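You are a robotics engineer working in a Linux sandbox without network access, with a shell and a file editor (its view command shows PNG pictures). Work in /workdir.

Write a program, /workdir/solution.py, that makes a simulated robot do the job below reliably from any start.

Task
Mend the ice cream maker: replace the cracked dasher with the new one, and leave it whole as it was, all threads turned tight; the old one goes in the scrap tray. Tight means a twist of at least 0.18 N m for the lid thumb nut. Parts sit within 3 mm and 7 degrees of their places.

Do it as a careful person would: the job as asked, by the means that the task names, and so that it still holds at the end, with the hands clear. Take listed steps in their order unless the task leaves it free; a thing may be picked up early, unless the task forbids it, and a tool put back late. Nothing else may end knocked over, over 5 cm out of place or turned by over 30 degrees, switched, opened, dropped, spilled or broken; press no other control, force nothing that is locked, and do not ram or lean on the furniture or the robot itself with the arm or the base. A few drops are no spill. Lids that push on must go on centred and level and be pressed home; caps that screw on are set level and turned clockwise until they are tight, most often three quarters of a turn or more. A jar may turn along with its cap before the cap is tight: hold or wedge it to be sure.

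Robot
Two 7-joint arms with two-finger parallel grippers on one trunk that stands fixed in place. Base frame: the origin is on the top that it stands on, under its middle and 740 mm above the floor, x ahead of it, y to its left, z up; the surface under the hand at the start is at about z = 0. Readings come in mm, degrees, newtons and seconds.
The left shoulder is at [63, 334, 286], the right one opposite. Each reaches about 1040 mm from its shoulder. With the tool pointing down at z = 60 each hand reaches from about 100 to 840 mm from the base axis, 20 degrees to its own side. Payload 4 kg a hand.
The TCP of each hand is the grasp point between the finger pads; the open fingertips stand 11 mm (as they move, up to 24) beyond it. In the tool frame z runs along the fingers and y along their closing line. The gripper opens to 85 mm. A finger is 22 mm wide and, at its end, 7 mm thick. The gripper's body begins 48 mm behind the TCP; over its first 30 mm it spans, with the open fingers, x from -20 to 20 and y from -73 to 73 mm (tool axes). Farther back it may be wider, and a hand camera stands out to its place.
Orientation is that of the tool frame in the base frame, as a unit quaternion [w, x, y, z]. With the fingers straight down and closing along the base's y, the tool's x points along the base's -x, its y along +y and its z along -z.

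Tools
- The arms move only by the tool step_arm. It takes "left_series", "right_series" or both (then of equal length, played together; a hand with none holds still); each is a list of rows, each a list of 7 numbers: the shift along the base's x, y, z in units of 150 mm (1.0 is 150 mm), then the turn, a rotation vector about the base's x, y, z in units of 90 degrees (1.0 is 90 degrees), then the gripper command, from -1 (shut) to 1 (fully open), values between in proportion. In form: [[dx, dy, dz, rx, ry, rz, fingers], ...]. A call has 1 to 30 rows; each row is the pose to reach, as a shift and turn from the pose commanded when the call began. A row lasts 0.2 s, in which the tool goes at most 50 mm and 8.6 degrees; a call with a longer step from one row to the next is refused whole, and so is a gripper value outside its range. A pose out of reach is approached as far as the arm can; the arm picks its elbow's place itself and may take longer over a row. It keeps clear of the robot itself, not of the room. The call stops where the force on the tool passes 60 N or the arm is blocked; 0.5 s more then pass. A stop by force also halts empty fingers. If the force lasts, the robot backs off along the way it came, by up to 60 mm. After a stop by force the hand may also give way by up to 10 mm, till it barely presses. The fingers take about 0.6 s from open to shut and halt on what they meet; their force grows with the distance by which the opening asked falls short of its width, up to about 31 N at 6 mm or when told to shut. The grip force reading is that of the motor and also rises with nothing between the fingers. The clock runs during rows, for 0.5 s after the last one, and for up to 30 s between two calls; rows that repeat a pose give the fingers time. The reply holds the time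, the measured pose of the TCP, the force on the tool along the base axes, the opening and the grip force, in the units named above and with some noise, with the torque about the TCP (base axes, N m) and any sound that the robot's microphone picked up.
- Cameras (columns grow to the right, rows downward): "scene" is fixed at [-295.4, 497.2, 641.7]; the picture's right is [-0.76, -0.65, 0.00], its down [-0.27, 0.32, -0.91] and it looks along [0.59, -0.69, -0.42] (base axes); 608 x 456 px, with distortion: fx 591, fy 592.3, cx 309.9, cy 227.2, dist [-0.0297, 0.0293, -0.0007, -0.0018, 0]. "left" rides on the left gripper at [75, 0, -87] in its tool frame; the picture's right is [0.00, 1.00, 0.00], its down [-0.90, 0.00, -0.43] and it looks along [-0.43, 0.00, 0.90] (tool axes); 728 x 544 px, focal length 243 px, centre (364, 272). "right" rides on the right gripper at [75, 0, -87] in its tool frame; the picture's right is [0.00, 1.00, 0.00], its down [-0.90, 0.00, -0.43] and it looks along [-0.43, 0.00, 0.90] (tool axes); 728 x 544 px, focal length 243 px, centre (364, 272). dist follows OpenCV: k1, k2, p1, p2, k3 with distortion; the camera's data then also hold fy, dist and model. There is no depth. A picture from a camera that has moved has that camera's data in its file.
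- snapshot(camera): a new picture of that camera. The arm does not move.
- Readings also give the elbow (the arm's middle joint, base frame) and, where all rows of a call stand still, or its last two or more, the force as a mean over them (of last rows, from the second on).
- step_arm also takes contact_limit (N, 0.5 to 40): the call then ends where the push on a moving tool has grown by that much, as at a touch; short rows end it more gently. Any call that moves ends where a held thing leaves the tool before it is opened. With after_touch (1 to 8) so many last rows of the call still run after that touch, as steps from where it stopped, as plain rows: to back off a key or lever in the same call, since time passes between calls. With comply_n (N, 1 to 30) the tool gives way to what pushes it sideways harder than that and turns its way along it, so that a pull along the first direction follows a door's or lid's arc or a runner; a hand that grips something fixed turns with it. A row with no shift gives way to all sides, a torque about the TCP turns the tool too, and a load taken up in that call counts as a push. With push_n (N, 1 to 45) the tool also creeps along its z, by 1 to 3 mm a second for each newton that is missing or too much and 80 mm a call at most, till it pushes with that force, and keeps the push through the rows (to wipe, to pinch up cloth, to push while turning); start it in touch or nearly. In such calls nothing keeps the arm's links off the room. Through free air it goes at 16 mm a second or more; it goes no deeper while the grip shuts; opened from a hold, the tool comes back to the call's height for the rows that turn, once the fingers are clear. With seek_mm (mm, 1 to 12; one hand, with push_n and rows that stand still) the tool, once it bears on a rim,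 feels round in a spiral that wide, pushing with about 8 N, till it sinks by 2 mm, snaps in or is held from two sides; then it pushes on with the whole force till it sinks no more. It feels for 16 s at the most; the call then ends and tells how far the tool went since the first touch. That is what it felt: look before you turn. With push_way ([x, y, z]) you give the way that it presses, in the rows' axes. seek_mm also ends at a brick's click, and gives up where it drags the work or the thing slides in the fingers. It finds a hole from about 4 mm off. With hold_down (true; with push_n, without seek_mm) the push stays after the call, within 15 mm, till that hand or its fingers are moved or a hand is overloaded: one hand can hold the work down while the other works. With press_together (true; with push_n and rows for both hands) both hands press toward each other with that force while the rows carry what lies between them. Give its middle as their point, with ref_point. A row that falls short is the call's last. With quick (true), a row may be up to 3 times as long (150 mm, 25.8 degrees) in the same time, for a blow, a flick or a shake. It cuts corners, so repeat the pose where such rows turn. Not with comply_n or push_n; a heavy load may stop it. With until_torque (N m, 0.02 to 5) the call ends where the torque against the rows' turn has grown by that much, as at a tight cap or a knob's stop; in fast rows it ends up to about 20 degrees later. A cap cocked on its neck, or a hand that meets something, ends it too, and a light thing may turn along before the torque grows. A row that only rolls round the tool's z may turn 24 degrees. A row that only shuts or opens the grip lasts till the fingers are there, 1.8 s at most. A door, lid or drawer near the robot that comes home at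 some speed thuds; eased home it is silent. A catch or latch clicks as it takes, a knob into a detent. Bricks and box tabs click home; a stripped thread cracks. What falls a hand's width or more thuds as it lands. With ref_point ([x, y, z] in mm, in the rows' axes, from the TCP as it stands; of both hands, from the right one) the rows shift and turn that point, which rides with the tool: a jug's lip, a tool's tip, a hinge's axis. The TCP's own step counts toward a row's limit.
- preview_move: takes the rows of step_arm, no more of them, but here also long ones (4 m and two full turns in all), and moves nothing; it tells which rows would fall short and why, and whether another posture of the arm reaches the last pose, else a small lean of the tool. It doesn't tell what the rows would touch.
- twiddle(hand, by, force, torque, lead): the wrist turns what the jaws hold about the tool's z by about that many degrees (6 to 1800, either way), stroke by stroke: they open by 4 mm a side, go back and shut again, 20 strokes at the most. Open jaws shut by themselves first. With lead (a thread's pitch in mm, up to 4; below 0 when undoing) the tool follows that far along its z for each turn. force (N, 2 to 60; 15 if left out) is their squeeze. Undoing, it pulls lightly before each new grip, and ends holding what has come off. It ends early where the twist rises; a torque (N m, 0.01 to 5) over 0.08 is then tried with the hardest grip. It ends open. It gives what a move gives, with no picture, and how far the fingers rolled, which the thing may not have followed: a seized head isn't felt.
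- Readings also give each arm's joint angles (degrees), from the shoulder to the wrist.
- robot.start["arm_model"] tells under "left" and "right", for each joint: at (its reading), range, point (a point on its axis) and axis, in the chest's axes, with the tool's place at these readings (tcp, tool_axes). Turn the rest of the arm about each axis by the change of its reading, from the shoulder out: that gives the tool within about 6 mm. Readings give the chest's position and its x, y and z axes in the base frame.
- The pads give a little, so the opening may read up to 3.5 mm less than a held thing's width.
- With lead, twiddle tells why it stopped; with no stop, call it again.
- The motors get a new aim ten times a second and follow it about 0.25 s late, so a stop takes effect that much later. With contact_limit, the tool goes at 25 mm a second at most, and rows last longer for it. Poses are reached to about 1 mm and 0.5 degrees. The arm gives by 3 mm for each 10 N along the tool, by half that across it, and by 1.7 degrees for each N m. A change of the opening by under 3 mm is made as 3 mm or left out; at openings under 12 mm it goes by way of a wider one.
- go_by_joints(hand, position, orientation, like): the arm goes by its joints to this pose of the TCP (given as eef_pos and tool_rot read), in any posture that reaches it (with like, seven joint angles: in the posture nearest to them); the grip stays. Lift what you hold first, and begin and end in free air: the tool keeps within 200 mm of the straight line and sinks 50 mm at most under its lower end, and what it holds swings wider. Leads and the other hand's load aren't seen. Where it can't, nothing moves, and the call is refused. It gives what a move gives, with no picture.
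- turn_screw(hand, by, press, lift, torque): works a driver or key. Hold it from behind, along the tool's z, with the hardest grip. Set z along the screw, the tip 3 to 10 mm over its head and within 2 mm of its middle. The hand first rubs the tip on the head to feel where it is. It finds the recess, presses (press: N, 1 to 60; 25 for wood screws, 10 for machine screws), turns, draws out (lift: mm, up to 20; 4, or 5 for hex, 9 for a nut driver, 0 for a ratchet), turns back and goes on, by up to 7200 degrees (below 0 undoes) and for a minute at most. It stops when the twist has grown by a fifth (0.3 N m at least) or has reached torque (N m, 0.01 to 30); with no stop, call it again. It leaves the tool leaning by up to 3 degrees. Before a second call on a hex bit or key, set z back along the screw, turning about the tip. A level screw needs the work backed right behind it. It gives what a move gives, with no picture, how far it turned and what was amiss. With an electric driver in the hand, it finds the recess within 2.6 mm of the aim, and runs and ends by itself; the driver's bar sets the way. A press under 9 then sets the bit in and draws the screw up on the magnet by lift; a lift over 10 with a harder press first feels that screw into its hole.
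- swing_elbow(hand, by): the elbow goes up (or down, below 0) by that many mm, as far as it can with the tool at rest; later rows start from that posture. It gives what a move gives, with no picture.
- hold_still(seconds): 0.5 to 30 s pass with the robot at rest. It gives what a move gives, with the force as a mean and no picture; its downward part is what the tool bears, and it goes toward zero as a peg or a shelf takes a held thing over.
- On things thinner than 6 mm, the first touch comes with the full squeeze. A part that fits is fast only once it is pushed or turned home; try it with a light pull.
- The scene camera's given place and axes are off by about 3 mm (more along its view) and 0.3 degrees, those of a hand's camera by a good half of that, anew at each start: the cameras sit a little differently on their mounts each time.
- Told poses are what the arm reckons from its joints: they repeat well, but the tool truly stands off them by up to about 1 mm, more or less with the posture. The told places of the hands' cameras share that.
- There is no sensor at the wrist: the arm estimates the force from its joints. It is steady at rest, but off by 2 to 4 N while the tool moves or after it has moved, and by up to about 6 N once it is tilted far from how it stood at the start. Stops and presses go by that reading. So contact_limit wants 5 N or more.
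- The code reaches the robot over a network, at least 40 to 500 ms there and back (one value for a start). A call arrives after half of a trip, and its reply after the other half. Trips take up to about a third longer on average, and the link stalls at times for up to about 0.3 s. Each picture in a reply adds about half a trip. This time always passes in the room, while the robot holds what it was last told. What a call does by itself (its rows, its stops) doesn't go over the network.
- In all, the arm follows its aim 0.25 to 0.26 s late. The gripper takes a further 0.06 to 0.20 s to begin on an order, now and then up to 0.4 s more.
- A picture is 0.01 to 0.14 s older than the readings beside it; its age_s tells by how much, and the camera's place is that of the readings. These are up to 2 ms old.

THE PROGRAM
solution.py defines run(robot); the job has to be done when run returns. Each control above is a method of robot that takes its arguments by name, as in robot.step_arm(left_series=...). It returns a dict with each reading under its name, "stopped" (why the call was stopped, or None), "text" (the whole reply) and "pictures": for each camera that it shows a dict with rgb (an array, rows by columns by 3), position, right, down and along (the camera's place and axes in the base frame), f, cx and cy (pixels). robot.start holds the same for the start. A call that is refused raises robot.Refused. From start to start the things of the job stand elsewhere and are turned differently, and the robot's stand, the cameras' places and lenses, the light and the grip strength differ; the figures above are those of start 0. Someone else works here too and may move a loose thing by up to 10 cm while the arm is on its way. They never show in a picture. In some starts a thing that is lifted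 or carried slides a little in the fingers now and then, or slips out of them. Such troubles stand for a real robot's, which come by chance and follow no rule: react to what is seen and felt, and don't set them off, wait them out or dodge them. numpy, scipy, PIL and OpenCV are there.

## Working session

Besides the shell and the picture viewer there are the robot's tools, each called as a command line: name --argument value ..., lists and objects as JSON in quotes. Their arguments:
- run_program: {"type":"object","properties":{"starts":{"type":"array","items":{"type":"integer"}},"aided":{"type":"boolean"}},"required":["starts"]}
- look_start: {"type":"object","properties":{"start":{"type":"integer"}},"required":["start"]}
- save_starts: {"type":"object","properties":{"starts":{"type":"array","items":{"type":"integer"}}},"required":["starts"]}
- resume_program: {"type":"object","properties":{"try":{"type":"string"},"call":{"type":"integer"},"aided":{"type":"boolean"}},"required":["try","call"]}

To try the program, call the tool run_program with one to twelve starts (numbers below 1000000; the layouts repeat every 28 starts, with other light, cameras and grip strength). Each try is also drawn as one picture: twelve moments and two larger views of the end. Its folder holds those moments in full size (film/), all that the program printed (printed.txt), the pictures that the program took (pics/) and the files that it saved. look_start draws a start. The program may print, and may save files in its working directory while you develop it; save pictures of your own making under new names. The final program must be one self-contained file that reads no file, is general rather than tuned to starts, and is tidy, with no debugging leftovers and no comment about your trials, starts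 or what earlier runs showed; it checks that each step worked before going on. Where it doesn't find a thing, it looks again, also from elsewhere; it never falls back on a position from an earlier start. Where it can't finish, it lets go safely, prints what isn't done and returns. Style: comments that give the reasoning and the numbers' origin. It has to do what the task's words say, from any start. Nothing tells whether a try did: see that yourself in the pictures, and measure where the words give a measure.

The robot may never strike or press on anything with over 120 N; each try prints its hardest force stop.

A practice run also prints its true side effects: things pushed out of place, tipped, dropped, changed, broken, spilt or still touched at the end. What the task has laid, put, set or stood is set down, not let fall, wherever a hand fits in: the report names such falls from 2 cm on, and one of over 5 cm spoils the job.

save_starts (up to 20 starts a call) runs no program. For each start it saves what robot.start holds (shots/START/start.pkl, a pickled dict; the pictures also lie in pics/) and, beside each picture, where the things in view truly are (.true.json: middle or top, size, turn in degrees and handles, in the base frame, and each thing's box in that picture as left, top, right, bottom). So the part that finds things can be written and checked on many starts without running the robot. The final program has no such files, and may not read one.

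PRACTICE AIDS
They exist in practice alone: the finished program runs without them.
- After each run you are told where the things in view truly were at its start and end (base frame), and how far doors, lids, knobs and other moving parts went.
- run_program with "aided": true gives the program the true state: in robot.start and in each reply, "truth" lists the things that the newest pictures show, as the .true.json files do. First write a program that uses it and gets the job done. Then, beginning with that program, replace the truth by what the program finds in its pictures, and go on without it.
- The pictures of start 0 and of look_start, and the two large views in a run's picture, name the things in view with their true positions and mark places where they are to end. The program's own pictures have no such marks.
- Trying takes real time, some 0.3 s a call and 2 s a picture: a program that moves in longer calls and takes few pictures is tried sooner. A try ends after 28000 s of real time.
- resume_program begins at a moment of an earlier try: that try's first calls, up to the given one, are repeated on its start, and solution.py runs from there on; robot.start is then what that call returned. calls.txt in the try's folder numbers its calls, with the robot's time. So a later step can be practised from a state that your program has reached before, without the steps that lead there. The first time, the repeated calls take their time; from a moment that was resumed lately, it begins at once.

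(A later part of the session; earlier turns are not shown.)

```bash
cd /workdir && sed -n 1130,1625p solution.py
```

```text
            legs = [(tuple(a[1]), tuple(b[1])) for a, b in zip(way, way[1:])]
            if all(spare(*leg) > most + 3 for leg in legs):
                best, most = way, min(spare(*leg) for leg in legs)
        if best is None or given[1] < 0:
            raise Trouble(f'the {arm.side} arm has no free way')
        return best[0][0], [posture for _, posture in best]

    def travel(self, arm, target):
        if apart(arm.pose, target, 25, 12):
            rise, postures = self.route(arm, target)
            while rise:  # in a straight move the arm picks its elbow's place itself, so the rest is planned anew
                arm.step((0, 0, rise))
                rise, postures = self.route(arm, target)
            poses = [*arm.forward(np.array(postures))[0][1:-1], target]
            for first, last, pose in zip(postures, postures[1:], poses):
                arm.swing(first, last, pose)
        elif apart(arm.pose, target, 3, 1.5):
            arm.move(target)

    def go(self, arm, target):
        """Bring a hand to a pose in free air, with the other arm out of its way."""
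        other, self.last = self.other(arm), arm
        poses = np.array([shift(z=rise) @ pose for pose in (arm.pose, target) for rise in (-60, 0, 100)])
        rests, others = self.rests(other)
        gaps = self.between(self.balls(arm, arm.inverse(poses), *arm.burden), others).min(0)
        good = rests[gaps >= min(60, gaps.max())]
        if all(apart(other.pose, pose, 20, 20) for pose in good):
            self.travel(other, good[0])
        self.travel(arm, target)



# ------------------------------------------------------------------------------------------ job

PITCH = 1.0  # mm a turn: the studs are M6
THREAD = 1080.0  # degrees from a nut's first bite to its seat
SHORT = 7.0  # degrees; a stroke that strains a tight nut without dragging the machine far
TIGHT = 0.25  # N m: the 0.18 asked for, and a margin
SPRING = 1.7  # degrees that the arm gives for each N m
SEARCH = np.array(list(product(range(150, 901, 250), range(-625, 626, 250), [0])))  # a look shows over 250 mm square


class Job:
    def __init__(self, robot):
        self.robot, self.world = robot, World()
        self.arms = [Arm(robot, 'left'), Arm(robot, 'right')]
        self.planner, self.eyes = Planner(self.world, self.arms), Eyes(robot, self.world)
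        self.first_views = [self.eyes.look(arm, robot.start) for arm in self.arms]
        self.first_pose = None  # the machine's

    # ---- looking

    def survey(self):
        """Look over the table with both hands from high up, and find the large things."""
        views = list(self.first_views)
        for arm in self.arms:  # up and back from the leaflet's top, whose place is not known yet
            if arm.pose[2, 3] < 360:
                arm.step((*(arm.shoulder[:2] - arm.pose[:2, 3]) / 6, 370 - arm.pose[2, 3]))
        for arm in sorted(self.arms, key=lambda arm: arm.sign * arm.pose[1, 3]):
            self.planner.travel(arm, shift(340, arm.sign * 200, 390) @ turn(z=180) @ DOWN)
            views.append(self.eyes.look(arm))
        self.world.table = table_outline(views)
        views = [view for view in views if view.glare < 0.15] or views
        for thing in self.world.bases * 2:  # in the second round, each is seen among all the others
            pose = self.eyes.find(thing, views)
            if pose is not None:
                self.world.settle(thing, pose)
        self.search_lost()
        self.first_pose = self.world.tub.pose

    def look_at(self, point, height, views):
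        """Add to some views one of a point from a new side, if a hand can get it."""
        arm, tool = self.planner.outlook(point, height, views) or (None, None)
        if arm:
            self.planner.go(arm, tool)
            if arm.load is None and arm.opening < OPEN:
                arm.jaws(OPEN)
            views.append(self.eyes.look(arm))

    def search(self, thing):
        """Look for a thing from one place after another: round where it was last, then all over the table."""
        near = [getattr(thing, 'fell_from', None), None if thing.local is None else thing.centre(thing.pose)]
        points, views = [point for point in near if point is not None for _ in range(3)], []
        first = points[0] if points else SEARCH.max(0) * (1, 0, 0)  # the survey sees least of the far end
        grid = SEARCH[insets(SEARCH, self.world.table).min(1) > -100]
        for point in *points, *grid[np.argsort(norm(grid - first, axis=1))]:
            self.look_at(point, 330, views)
            pose = self.eyes.find(thing, views[-3:]) if len(views) > 1 else None
            if pose is not None and thing in self.world.parts:  # how it lies shows only from close by
                close = []
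                for _ in range(3):
                    self.look_at(thing.centre(pose), apply(pose, thing.corners)[:, 2].max() + 90, close)
                pose = self.eyes.find(thing, close)
            if pose is not None:
                return pose
        raise Trouble(f'the {thing.name} is not to be seen')

    def search_lost(self):
        for thing in self.world.things:
            if thing.lost:
                self.world.settle(thing, self.search(thing))

    def confirm(self, view, thing):
        """Take a thing's exact place from a picture; if it is not where it was, the plan is void."""
        before = thing.pose
        if not self.eyes.follow(thing, view):
            thing.lost = True
            raise Trouble(f'the {thing.name} is not where it was')
        if apart(before, thing.pose, 15, 10):
            thing.lost = thing in self.world.parts and thing.on is None  # it may have been tipped, too
            raise Trouble(f'the {thing.name} has moved')

    def inspect(self, arm, part):
        """See that a part is in its place, and what it stands on, too."""
        view, local = self.eyes.look(arm), part.local
        for thing in dict.fromkeys((part.root, part)):
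            self.confirm(view, thing)
        if part.on is self.world.tub and part not in self.world.dashers and not apart(local, part.local, 2, 5):
            part.local = local  # the whole machine's outline places it better than its own does

    # ---- taking

    def approach(self, part, arm, grip, width):
        """Look at a part from just above it and bring the open fingers round it."""
        self.planner.go(arm, shift(z=min(HOVER, part.lift)) @ part.pose @ grip)
        if arm.opening < OPEN:
            arm.jaws(OPEN)
        self.inspect(arm, part)
        tool = part.pose @ grip
        part.width, arm.opening = width, width + SPARE
        arm.move(shift(z=45) @ tool)
        if arm.feel(tool[2, 3]) > 3:
            part.lost = True
            self.planner.blocked.append(tool)
            raise Trouble(f'the fingers met something on their way to the {part.name}')
        if part.threaded and self.planner.doubt < 1.5:  # after repeated trouble the job itself comes first
            self.drag_back(arm, part)

    def drag_back(self, arm, nut):
        """Should the machine have swung round in the work, bring it back by the nut between the fingers."""
        tub, grip = self.world.tub, inv(nut.pose) @ arm.aim
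        way, rotation = difference(tub.pose, self.first_pose)
        if norm(rotation) > 15 and norm(way) < 30:  # further off, it stands where someone else has put it
            arm.grip(nut)
            arm.move(self.first_pose @ inv(tub.pose) @ arm.aim, mm=4, degrees=3)
            arm.jaws(nut.width + 12)
            tub.rest(None, self.first_pose)
            self.confirm(self.eyes.look(arm), tub)
            arm.move(nut.pose @ grip)

    def pick(self, part, arm, grip, width):
        if part.on is arm:
            return
        self.approach(part, arm, grip, width)
        if part.threaded:
            self.unscrew(arm, part)
        else:
            arm.grip(part)
        height, (entry, lift) = arm.pose[2, 3], (part.entry, part.lift) if part.on is self.world.tub else (15, HOVER)
        part.origin = part.on, part.local
        part.on, part.local, arm.load = arm, inv(grip), part
        if arm.feel(height + entry) > 3:
            arm.feel(height)
            (part.on, part.local), arm.load = part.origin, None
            raise Trouble(f'the {part.name} does not come free')
        arm.step((0, 0, height + lift - arm.pose[2, 3]))

    def take(self, part, *goal):
        """Get a part into a hand that can bring it to a goal, if need be by way of the table."""
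        for _ in range(5):
            plan = self.planner.carry(part, *goal)
            if plan:
                return self.pick(part, *plan)
            self.lay_aside(part, goal)
        raise Trouble(f'neither hand can bring the {part.name} to its place')

    # ---- putting

    def bring(self, part, base, places, costs):
        """Carry a held part to over the best of the places and look at both; gives that place as seen now."""
        arm, world = part.on, self.world
        for _ in range(3):
            held = part.local
            place, cost = self.planner.goal(arm, part, held, part.width, base, places, costs)
            if np.isinf(cost):
                break
            pose = place if base is None else base.pose @ place
            hover = shift(z=part.lift if base is world.tub else HOVER) @ pose @ inv(held)
            closing = base is world.tub and part is world.lid
            self.planner.go(arm, hover @ PEEK if closing else hover)
            view = self.eyes.look(arm)
            self.eyes.follow(part, view)
            if base is not None:
                self.confirm(view, base)
            if closing:
                self.confirm(view, world.new)
                if not self.stands(world.new):
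                    raise Trouble('the new dasher no longer stands straight')
            if not apart(held, part.local, 12, 6):
                return place if base is None else base.pose @ place
        raise Trouble(f'the {part.name} cannot be brought to its place as it is held')

    def release(self, arm, part, base, pose):
        arm.load = None
        part.rest(base, pose)
        arm.jaws(part.width + SPARE)
        arm.step((0, 0, HOVER), mm=20)

    def set_down(self, part, base, places, costs):
        """Put a held part on the table or in the tray, letting go only once it rests there."""
        arm, pose = part.on, self.bring(part, base, places, costs)
        tool = pose @ inv(part.local)
        arm.move(shift(z=40) @ tool)
        # A dasher that lies tips in the fingers under 3 N, too little to feel: it is taken by height.
        beyond = 2 if part in self.world.dashers else 8
        if arm.feel(tool[2, 3] + 8) > 3 or abs(arm.feel(tool[2, 3], 2, beyond)) > 7:
            self.planner.blocked.append(tool)
            raise Trouble(f'the {part.name} did not come to rest at the height expected')
        if part in self.world.dashers:  # let go, its shaft sinks level
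            pose[:3, :3] = turn(*np.degrees(np.cross((0, 0, pose[2, 2]), pose[:3, 2])))[:3, :3] @ pose[:3, :3]
        self.release(arm, part, base, pose)
        self.inspect(arm, part)

    def lay_aside(self, part, *goals):
        """Put a part on a free place of the table, in the handiest stance that a hand can give it.

        If that is not upright, the place is one from which it can go on to a goal or to a handier stance.
        """
        for stance in part.stances:
            places, costs = self.planner.spots(part, stance)
            goal = None, places, costs + (self.planner.onward(part, places, goals) if stance[2, 2] < 1 else 0)
            plan, goals = self.planner.carry(part, *goal), (*goals, goal)
            if plan:
                self.pick(part, *plan)
                return self.set_down(part, *goal)
        self.shove(part)

    def shove(self, part):
        """Push a part that lies too close to something to be gripped into the open, and find it there."""
        plan = part.on is None and self.planner.shove(part)
        if not plan:
            raise Trouble(f'neither hand can lay the {part.name} aside')
        arm, tool, lift, way = plan
        self.planner.go(arm, shift(z=lift) @ tool)
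        arm.jaws(0)
        part.lost = True
        if arm.feel(tool[2, 3], 3) < 3:
            arm.step(way, mm=5, contact_limit=10)
            part.local = shift(*(arm.pose - tool)[:2, 3]) @ part.local
            arm.step(-way / 10)
        arm.step((0, 0, lift))
        self.search_lost()

    def insert(self, part, yaws, costs=0.0, proud=0.0):
        """Lower a part onto the machine, at one of the yaws, until it is no more than `proud` short of its seat."""
        goal = self.world.tub, part.seat @ turn(z=np.array(yaws)), costs + np.zeros(len(yaws))
        self.take(part, *goal)
        arm, pose = part.on, self.bring(part, *goal)
        height, held = part.entry, part.local
        arm.move(shift(z=part.lift) @ pose @ inv(held))
        for nudge in part.nudges:
            tool = pose @ nudge @ inv(part.local)
            arm.move(shift(z=height + 5) @ tool)
            height = proud + arm.feel(tool[2, 3] + proud, 2 if height < 30 else 3, beyond=5)
            if abs(height - proud) < 3:
                return arm, pose
            arm.step((0, 0, 4))
            self.eyes.follow(part, self.eyes.look(arm))  # it may have slid in the fingers
            if height < proud or apart(held, part.local, 3 if proud else 15, 7):
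                break
        raise Trouble(f'the {part.name} stops {height:.0f} mm off its seat')

    def fit(self, part, yaws, costs=0.0):
        arm, pose = self.insert(part, yaws, costs)
        arm.step((0, 0, -5), mm=1.5, contact_limit=10)  # press it home
        self.release(arm, part, self.world.tub, pose)
        self.inspect(arm, part)

    def stands(self, dasher):
        """Whether a dasher stands in the can as it should; left to lean, it would tip by 9 degrees."""
        return dasher.on is self.world.tub and tilt_between(dasher.local, dasher.seat) < 2.5 and not all(
            apart(dasher.local, dasher.seat @ turn(z=yaw), 4, 4) for yaw in (0, 180))

    # ---- threads

    def leeway(self, arm, nut):
        """How far the hand over a nut may turn from where it is: clockwise (below 0) and anticlockwise."""
        low, high, cost = self.planner.sweep(arm, nut)
        if not np.isfinite(cost):
            raise Trouble(f'there is no room to turn the {nut.name}')
        middle = ((low + high) / 2 - yaw_of(arm.pose) + 180) % 360 - 180
        half = max((high - low) / 2 - 30 * self.planner.doubt, 50)  # after trouble, keep off the ends
        return middle - half, middle + half

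    def wind(self, arm, nut, angle):
        """Turn a nut by an angle (positive undoes it) in strokes as long as the room allows, or until it binds.

        The fingers are round the nut at the start, open or shut, and hold it at the end.
        """
        low, high = self.leeway(arm, nut)
        yaw, way, left = 0.0, np.sign(angle), abs(angle)
        guard = {'until_torque': 0.4} if angle < -20 else {'hold': 2}
        while left > 0:
            room = high - yaw if way > 0 else yaw - low
            wanted = min(left, high - low)
            if room < (min(wanted, 60) if arm.opening == 0 else wanted):
                arm.jaws(nut.width + 12)
                back = max(wanted, 90) - room  # so short strokes follow on, past the corners where the pads slip
                arm.roll(-way * back)
                yaw, room = yaw - way * back, room + back
            if arm.opening > 0:
                arm.grip(nut)
            stroke, before = way * min(left, room), yaw_of(arm.pose)
            if arm.roll(stroke, stroke / 360 * PITCH, **guard):
                stroke, left = 10 - (before - yaw_of(arm.pose) + 10) % 360, 0
            yaw, left, nut.wound = yaw + stroke, left - abs(stroke), nut.wound - stroke

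    @staticmethod
    def holds(arm):
        """Try a gripped nut with a light pull: on its thread it resists with the tub's weight."""
        arm.step(hold=2)
        slack = arm.force[2]
        arm.step((0, 0, 3), hold=3)
        pull = slack - arm.force[2]
        arm.step((0, 0, -3))
        return pull > 4

    def unscrew(self, arm, nut):
        for _ in range(3):  # a tight nut is eased loose: a jerk can drag the machine
            self.wind(arm, nut, SHORT)
        for angle in (THREAD + 120, *[240] * 6):
            self.wind(arm, nut, angle)
            if not self.holds(arm):
                nut.threaded = False
                return
        raise Trouble(f'the {nut.name} does not come off')

    def tighten(self, arm, nut):
        """Turn a nut on until it is tight, the last of the way in short strokes.

        The twist shows in how far the arm springs on as the fingers open. One reading may be far off,
        so eight strokes have to show it: by then the pads slip on the nut, which the thread can bear.
        Should the tub turn along instead, which takes 0.45 N m, the nut is tight as well.
        """
        tub, before, firm = self.world.tub, self.world.tub.pose, 0
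        for stroke in range(90):
            self.wind(arm, nut, -max(THREAD - 20 - nut.wound, SHORT))
            strained = arm.pose
            arm.jaws(nut.width + 12)
            twist = difference(arm.pose, strained)[1][2] / SPRING
            if twist > TIGHT:
                firm += 1
                if firm == 8 or self.eyes.follow(tub, self.eyes.look(arm)) and apart(before, tub.pose, 9, 6):
                    return
            if stroke == 15 and firm < 3:  # it may never have caught the thread
                arm.grip(nut)
                nut.threaded = self.holds(arm)
                if not nut.threaded:
                    break
        raise Trouble(f'the {nut.name} does not get tight')

    # ---- the steps

    def take_off(self, part):
        for _ in range(4):
            if part.on is None and abs(part.pose[2, 3]) < 3 and part.pose[2, 2] > 0.99:
                return
            self.lay_aside(part)
        raise Trouble(f'the {part.name} does not stand on the table')

    def scrap(self, part):
        if part.on is self.world.tray:
            return
        # Lying along the tray with its foot on the floor (4 mm up), the shaft rising by 9 degrees:
        # that keeps the fingertips off the floor and leaves the dasher 1 cm to sink.
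        along, skew, end, face = np.array(list(product((-10, 0, 10), range(-30, 31, 10), (0, 180), (90, -90)))).T
        lying = shift(z=9) @ turn(z=end + skew) @ turn(y=81) @ turn(z=face)
        corners = apply(lying, part.corners)[..., :2]
        places = shift(along) @ shift(*-(corners.min(1) + corners.max(1)).T / 2) @ lying
        goal = self.world.tray, places, np.abs(along) / 10 + np.abs(skew) / 20
        self.take(part, *goal)
        self.set_down(part, *goal)

    def stand(self, dasher):
        # A hand that cannot give it the right yaw stands it at another, and it is then taken anew.
        yaws = np.arange(0, 360, 30)
        for _ in range(4):
            if self.stands(dasher):
                return
            self.fit(dasher, yaws, 6.0 * (yaws % 180 > 0))
        raise Trouble(f'the {dasher.name} does not stand straight')

    def close(self, lid):
        if not self.stands(self.world.new):
            self.take_off(lid)
            self.stand(self.world.new)
        self.fit(lid, [0])

    def screw_on(self, nut):
        tub, proud = self.world.tub, THREAD / 360 * PITCH
        if nut.threaded:
            plan = self.planner.carry(nut, tub, nut.local[None], np.zeros(1))
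            if not plan:
                raise Trouble(f'neither hand can reach the {nut.name}')
            arm = plan[0]
            self.approach(nut, *plan)
        else:
            arm, pose = self.insert(nut, range(0, 360, 20), proud=proud)
            # The stud now holds it level. However it sat in the fingers, they take it anew by its axis.
            arm.load, nut.threaded, nut.wound = None, True, 0.0
            nut.rest(tub, pose)
            arm.jaws(nut.width + 12)
            upright = shift(z=proud) @ pose @ nut.grasps[0].tools[0]
            arm.move(shift(*upright[:3, 3]) @ turn(z=yaw_of(arm.pose) + 180) @ DOWN)
        self.tighten(arm, nut)
        self.release(arm, nut, tub, nut.pose)
        if nut.wound < 360:
            self.take_off(nut)
            raise Trouble(f'the {nut.name} bound long before its seat')

    def crown(self, crank):
        self.fit(crank, [(yaw_of(self.world.new.local) + 45) % 90 - 45])  # its hole has to match the dasher's square

    def steps(self):
        world = self.world
        return [('find the things', self.survey),
                *[(f'take off the {part.name}', self.take_off, part) for part in (world.crank, *world.nuts, world.lid)],
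                ('lay the cracked dasher in the scrap tray', self.scrap, world.old),
                ('put in the new dasher', self.stand, world.new),
                ('put on the lid', self.close, world.lid),
                *[(f'screw the {nut.name} tight', self.screw_on, nut) for nut in world.nuts],
                ('put on the crank', self.crown, world.crank)]

    # ---- carrying them out

    def back_off(self):
        """Raise the hands from their work: a held dasher has to clear the tub, the fingers the crank."""
        for arm in self.arms:
            if arm.load is None and arm.opening == 0:
                arm.jaws(min(arm.gap + SPARE, OPEN))
            height = 310 if arm.load in self.world.dashers else 270
            if arm.pose[2, 3] < height - 5:
                arm.feel(min(height, arm.pose[2, 3] + 140))

    def let_go(self):
        """Lower what a hand still holds until it touches, and leave it there."""
        for arm in self.arms:
            if arm.load:
                arm.feel(arm.pose[2, 3] - apply(arm.load.pose, arm.load.corners)[:, 2].min())
                self.release(arm, arm.load, None, arm.load.pose)

    def attempt(self, name, step, *arguments):
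        """Carry out a step; after trouble, look for what is lost and plan the step anew."""
        for again in range(12):
            self.planner.doubt = 3.5 * ramp(again, 1, 8)
            try:
                if again:
                    self.back_off()
                    self.search_lost()
                if again % 2:  # a fresh look and a fresh grip may help
                    self.lay_down()
                    self.search_lost()
                step(*arguments)
                return True
            except (Trouble, self.robot.Refused) as trouble:
                print(f'Trying to {name}: {trouble}.')
        return False

    def lay_down(self):
        """Put aside what a hand holds; it did not behave as expected, so how it lies is left in doubt."""
        for part in self.world.parts:
            if isinstance(part.on, Arm) and part not in self.world.dashers:
                self.lay_aside(part)
                part.lost = True

    def run(self):
        steps, skipped, old = self.steps(), [], self.world.old
        while steps:
            if self.attempt(*steps[0]):
                steps.pop(0)
            elif old in steps[0] and old.fell_from is not None:  # it is gone, but the machine can still be made whole
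                self.world.things.remove(old)
                skipped.append(steps.pop(0))
            else:
                break
        for ending in (self.back_off, self.lay_down, self.let_go, self.back_off):
            try:
                ending()
            except (Trouble, self.robot.Refused) as trouble:
                print(f'Clearing the hands: {trouble}.')
        if skipped or steps:
            print('Not done: ' + '; '.join(step[0] for step in skipped + steps) + '.')


def run(robot):
    Job(robot).run()
```

```bash
cd /workdir && cmp solution.py dev/final_c.py && cat > solution.py <<'E'
def run(robot):
    s = robot.start
    print(s['stopped'], {k: v for k, v in s.items() if k.startswith('right') or 'sound' in k})
    print([l for l in s['text'].splitlines() if not l.startswith(('left', 'right', 'chest'))])
E
```

```text
(no output)
```

resume_program --try "067_start306" --call 18

```text
start 306: the program ran to its end; ended at 73 s after 0 calls; force stops 0; side effects: none; picture: runs/068_start306/film.png
truly, at the start (base frame, mm): ice cream tub middle [288.0, -82.0, 68.0], turned -149.0 degrees; new dasher middle [189.0, -380.0, 82.0], turned -127.0 degrees; ice cream lid middle [288.0, -82.0, 134.0], turned -149.0 degrees; ice cream crank middle [269.0, -94.0, 176.0], turned -149.0 degrees; lid thumb nut middle [364.0, -37.0, 132.0], turned -149.0 degrees; lid thumb nut middle [213.0, -128.0, 132.0], turned -149.0 degrees; cracked dasher middle [288.0, -82.0, 94.0], turned -149.0 degrees; scrap top [321.0, 256.0, 4.0], turned -90.0 degrees; ice cream leaflet middle [538.0, 6.0, 133.0], turned -91.0 degrees; scrap tray middle [321.0, 256.0, 15.0], turned -90.0 degrees; dasher holder middle [189.0, -380.0, 11.0], turned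 -127.0 degrees
truly, at the end (base frame, mm): ice cream tub middle [288.0, -82.0, 68.0], turned -149.0 degrees; new dasher middle [189.0, -380.0, 82.0], turned -127.0 degrees; ice cream lid middle [288.0, -82.0, 134.0], turned -149.0 degrees; ice cream crank middle [96.0, 45.0, 13.0], turned -162.0 degrees; lid thumb nut middle [364.0, -37.0, 132.0], turned -149.0 degrees; lid thumb nut middle [213.0, -128.0, 132.0], turned -149.0 degrees; cracked dasher middle [289.0, -82.0, 94.0], turned -149.0 degrees; scrap top [321.0, 256.0, 4.0], turned -90.0 degrees; dasher holder middle [189.0, -380.0, 11.0], turned -127.0 degrees; ice cream leaflet middle [538.0, 6.0, 133.0], turned -91.0 degrees; scrap tray middle [321.0, 256.0, 15.0], turned -90.0 degrees
None {'right_eef_pos': [288.3, -192.6, 330.2], 'right_tool_rot': [-0.001, 0.924, 0.382, -0.001], 'right_wrist_force': [-0.6, -0.4, -0.2], 'right_torque': [-0.02, -0.22, 0.03], 'right_finger_gap': 24.0, 'right_grasp_force': 0.0, 'right_joint angles': [29.6, -5.5, -1.0, 107.4, -0.2, 78.2, 14.5], 'right_elbow': [26.9, -355.0, 705.0]}
['clock: 73.0']
```

resume_program --try "067_start306" --call 61

```text
start 306: the program ran to its end; ended at 202 s after 0 calls; force stops 0; side effects: none; picture: runs/069_start306/film.png
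truly, at the start (base frame, mm): ice cream tub middle [288.0, -82.0, 68.0], turned -149.0 degrees; new dasher middle [189.0, -380.0, 82.0], turned -127.0 degrees; ice cream lid middle [288.0, -82.0, 134.0], turned -149.0 degrees; ice cream crank middle [269.0, -94.0, 176.0], turned -149.0 degrees; lid thumb nut middle [364.0, -37.0, 132.0], turned -149.0 degrees; lid thumb nut middle [213.0, -128.0, 132.0], turned -149.0 degrees; cracked dasher middle [288.0, -82.0, 94.0], turned -149.0 degrees; scrap top [321.0, 256.0, 4.0], turned -90.0 degrees; ice cream leaflet middle [538.0, 6.0, 133.0], turned -91.0 degrees; scrap tray middle [321.0, 256.0, 15.0], turned -90.0 degrees; dasher holder middle [189.0, -380.0, 11.0], turned -127.0 degrees
truly, at the end (base frame, mm): ice cream tub middle [288.0, -82.0, 68.0], turned -149.0 degrees; new dasher middle [189.0, -380.0, 82.0], turned -127.0 degrees; ice cream lid middle [288.0, -82.0, 134.0], turned -149.0 degrees; ice cream crank middle [410.0, -293.0, 16.0], turned -175.0 degrees; lid thumb nut middle [364.0, -37.0, 132.0], turned -149.0 degrees; lid thumb nut middle [213.0, -128.0, 132.0], turned -149.0 degrees; cracked dasher middle [289.0, -82.0, 94.0], turned -149.0 degrees; scrap top [321.0, 256.0, 4.0], turned -90.0 degrees; dasher holder middle [189.0, -380.0, 11.0], turned -127.0 degrees; scrap tray middle [321.0, 256.0, 15.0], turned -90.0 degrees; ice cream leaflet middle [538.0, 6.0, 133.0], turned -91.0 degrees
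None {'right_eef_pos': [319.5, -278.1, 329.8], 'right_tool_rot': [-0.001, 1.0, 0.0, -0.001], 'right_wrist_force': [-0.1, 0.2, -0.8], 'right_torque': [0.01, -0.07, 0.07], 'right_finger_gap': 24.0, 'right_grasp_force': 0.0, 'right_joint angles': [5.5, -5.7, -4.7, 107.7, -0.6, 78.1, -10.1], 'right_elbow': [17.9, -339.0, 704.0]}
['clock: 202.1']
```

resume_program --try "067_start306" --call 90

```text
start 306: the program ran to its end; ended at 296 s after 0 calls; force stops 0; side effects: none; picture: runs/070_start306/film.png
truly, at the start (base frame, mm): ice cream tub middle [288.0, -82.0, 68.0], turned -149.0 degrees; new dasher middle [189.0, -380.0, 82.0], turned -127.0 degrees; ice cream lid middle [288.0, -82.0, 134.0], turned -149.0 degrees; ice cream crank middle [269.0, -94.0, 176.0], turned -149.0 degrees; lid thumb nut middle [364.0, -37.0, 132.0], turned -149.0 degrees; lid thumb nut middle [213.0, -128.0, 132.0], turned -149.0 degrees; cracked dasher middle [288.0, -82.0, 94.0], turned -149.0 degrees; scrap top [321.0, 256.0, 4.0], turned -90.0 degrees; ice cream leaflet middle [538.0, 6.0, 133.0], turned -91.0 degrees; scrap tray middle [321.0, 256.0, 15.0], turned -90.0 degrees; dasher holder middle [189.0, -380.0, 11.0], turned -127.0 degrees
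truly, at the end (base frame, mm): ice cream tub middle [288.0, -82.0, 68.0], turned -149.0 degrees; new dasher middle [189.0, -380.0, 82.0], turned -127.0 degrees; ice cream lid middle [288.0, -82.0, 134.0], turned -149.0 degrees; ice cream crank middle [390.0, -317.0, 14.0], turned -175.0 degrees; lid thumb nut middle [364.0, -37.0, 132.0], turned -149.0 degrees; lid thumb nut middle [213.0, -128.0, 132.0], turned -149.0 degrees; cracked dasher middle [289.0, -82.0, 94.0], turned -149.0 degrees; scrap top [321.0, 256.0, 4.0], turned -90.0 degrees; scrap tray middle [321.0, 256.0, 15.0], turned -90.0 degrees; dasher holder middle [189.0, -380.0, 11.0], turned -127.0 degrees
None {'right_eef_pos': [205.0, -580.9, 400.0], 'right_tool_rot': [0.0, 0.867, -0.499, -0.002], 'right_wrist_force': [0.0, -0.3, -0.3], 'right_torque': [0.02, 0.09, 0.01], 'right_finger_gap': 84.8, 'right_grasp_force': 0.0, 'right_joint angles': [-56.2, -3.3, 3.7, 92.7, 0.3, 90.8, 0.0], 'right_elbow': [41.9, -313.0, 706.0]}
['clock: 295.9']
```

```bash
cd /workdir && cp solution.py dev/probe_text.py && cp dev/final_c.py solution.py && md5sum solution.py
```

```text
6a8818e8be986453d7af91746054d51c  solution.py
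```

```bash
cd /workdir && cp dev/probe_text.py solution.py
```

```text
(no output)
```

resume_program --try "067_start306" --call 15

```text
start 306: the program ran to its end; ended at 67 s after 0 calls; force stops 0; side effects: none; picture: runs/071_start306/film.png
truly, at the start (base frame, mm): ice cream tub middle [288.0, -82.0, 68.0], turned -149.0 degrees; new dasher middle [189.0, -380.0, 82.0], turned -127.0 degrees; ice cream lid middle [288.0, -82.0, 134.0], turned -149.0 degrees; ice cream crank middle [269.0, -94.0, 176.0], turned -149.0 degrees; lid thumb nut middle [364.0, -37.0, 132.0], turned -149.0 degrees; lid thumb nut middle [213.0, -128.0, 132.0], turned -149.0 degrees; cracked dasher middle [288.0, -82.0, 94.0], turned -149.0 degrees; scrap top [321.0, 256.0, 4.0], turned -90.0 degrees; ice cream leaflet middle [538.0, 6.0, 133.0], turned -91.0 degrees; scrap tray middle [321.0, 256.0, 15.0], turned -90.0 degrees; dasher holder middle [189.0, -380.0, 11.0], turned -127.0 degrees
truly, at the end (base frame, mm): ice cream tub middle [288.0, -82.0, 68.0], turned -149.0 degrees; new dasher middle [189.0, -380.0, 82.0], turned -127.0 degrees; ice cream lid middle [288.0, -82.0, 134.0], turned -149.0 degrees; ice cream crank middle [100.0, 43.0, 15.0], turned -152.0 degrees; lid thumb nut middle [364.0, -37.0, 132.0], turned -149.0 degrees; cracked dasher middle [289.0, -82.0, 94.0], turned -149.0 degrees; scrap top [321.0, 256.0, 4.0], turned -90.0 degrees; ice cream leaflet middle [538.0, 6.0, 133.0], turned -91.0 degrees; dasher holder middle [189.0, -380.0, 11.0], turned -127.0 degrees; scrap tray middle [321.0, 256.0, 15.0], turned -90.0 degrees
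stopped (right hand): the held thing left the tool; the commanded pose is now the measured one {'right_eef_pos': [288.3, -82.6, 240.0], 'right_tool_rot': [-0.001, 0.964, 0.266, 0.0], 'right_wrist_force': [0.8, -0.5, 0.6], 'right_torque': [0.01, 0.14, 0.06], 'right_finger_gap': 0.0, 'right_grasp_force': 33.3, 'right_joint angles': [45.4, 8.5, -1.8, 110.5, 0.2, 61.0, -16.4], 'right_elbow': [106.9, -290.0, 702.0]}
['clock: 66.4', 'stopped (right hand): the held thing left the tool; the commanded pose is now the measured one']
```

resume_program --try "067_start306" --call 58

```text
start 306: the program ran to its end; ended at 191 s after 0 calls; force stops 0; side effects: ic crank is still touched; picture: runs/072_start306/film.png
truly, at the start (base frame, mm): ice cream tub middle [288.0, -82.0, 68.0], turned -149.0 degrees; new dasher middle [189.0, -380.0, 82.0], turned -127.0 degrees; ice cream lid middle [288.0, -82.0, 134.0], turned -149.0 degrees; ice cream crank middle [269.0, -94.0, 176.0], turned -149.0 degrees; lid thumb nut middle [364.0, -37.0, 132.0], turned -149.0 degrees; lid thumb nut middle [213.0, -128.0, 132.0], turned -149.0 degrees; cracked dasher middle [288.0, -82.0, 94.0], turned -149.0 degrees; scrap top [321.0, 256.0, 4.0], turned -90.0 degrees; ice cream leaflet middle [538.0, 6.0, 133.0], turned -91.0 degrees; scrap tray middle [321.0, 256.0, 15.0], turned -90.0 degrees; dasher holder middle [189.0, -380.0, 11.0], turned -127.0 degrees
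truly, at the end (base frame, mm): ice cream tub middle [288.0, -82.0, 68.0], turned -149.0 degrees; new dasher middle [189.0, -380.0, 82.0], turned -127.0 degrees; ice cream lid middle [288.0, -82.0, 134.0], turned -149.0 degrees; ice cream crank middle [385.0, -344.0, 98.0], turned -131.0 degrees; lid thumb nut middle [364.0, -37.0, 132.0], turned -149.0 degrees; lid thumb nut middle [213.0, -128.0, 132.0], turned -149.0 degrees; cracked dasher middle [289.0, -82.0, 94.0], turned -149.0 degrees; scrap top [321.0, 256.0, 4.0], turned -90.0 degrees; dasher holder middle [189.0, -380.0, 11.0], turned -127.0 degrees; ice cream leaflet middle [538.0, 6.0, 133.0], turned -91.0 degrees; scrap tray middle [321.0, 256.0, 15.0], turned -90.0 degrees
None {'right_eef_pos': [397.3, -356.8, 91.2], 'right_tool_rot': [-0.13, 0.869, -0.359, -0.314], 'right_wrist_force': [-0.9, 1.7, 0.4], 'right_torque': [-0.23, -0.09, 0.16], 'right_finger_gap': 32.0, 'right_grasp_force': 41.9, 'right_joint angles': [-19.2, 47.0, 0.2, 93.9, -16.6, 76.6, -16.1], 'right_elbow': [348.9, -437.0, 573.0]}
['clock: 191.0']
```

resume_program --try "067_start306" --call 86

```text
start 306: the program ran to its end; ended at 281 s after 0 calls; force stops 0; side effects: none; picture: runs/073_start306/film.png
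truly, at the start (base frame, mm): ice cream tub middle [288.0, -82.0, 68.0], turned -149.0 degrees; new dasher middle [189.0, -380.0, 82.0], turned -127.0 degrees; ice cream lid middle [288.0, -82.0, 134.0], turned -149.0 degrees; ice cream crank middle [269.0, -94.0, 176.0], turned -149.0 degrees; lid thumb nut middle [364.0, -37.0, 132.0], turned -149.0 degrees; lid thumb nut middle [213.0, -128.0, 132.0], turned -149.0 degrees; cracked dasher middle [288.0, -82.0, 94.0], turned -149.0 degrees; scrap top [321.0, 256.0, 4.0], turned -90.0 degrees; ice cream leaflet middle [538.0, 6.0, 133.0], turned -91.0 degrees; scrap tray middle [321.0, 256.0, 15.0], turned -90.0 degrees; dasher holder middle [189.0, -380.0, 11.0], turned -127.0 degrees
truly, at the end (base frame, mm): ice cream tub middle [288.0, -82.0, 68.0], turned -149.0 degrees; new dasher middle [189.0, -380.0, 82.0], turned -127.0 degrees; ice cream lid middle [288.0, -82.0, 134.0], turned -149.0 degrees; ice cream crank middle [390.0, -317.0, 14.0], turned -175.0 degrees; lid thumb nut middle [364.0, -37.0, 132.0], turned -149.0 degrees; lid thumb nut middle [213.0, -128.0, 132.0], turned -149.0 degrees; cracked dasher middle [289.0, -82.0, 94.0], turned -149.0 degrees; scrap top [321.0, 256.0, 4.0], turned -90.0 degrees; dasher holder middle [189.0, -380.0, 11.0], turned -127.0 degrees; ice cream leaflet middle [538.0, 6.0, 133.0], turned -91.0 degrees
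None {'right_eef_pos': [205.0, -580.9, 400.0], 'right_tool_rot': [0.0, 0.867, -0.499, -0.002], 'right_wrist_force': [0.2, -0.2, 0.1], 'right_torque': [0.0, 0.12, 0.03], 'right_finger_gap': 84.8, 'right_grasp_force': 0.0, 'right_joint angles': [-56.2, -3.3, 3.7, 92.7, 0.3, 90.8, 0.0], 'right_elbow': [41.9, -313.0, 706.0]}
['clock: 281.3']
```

```bash
cd /workdir && cp dev/final_c.py solution.py && md5sum solution.py
```

```text
6a8818e8be986453d7af91746054d51c  solution.py
```

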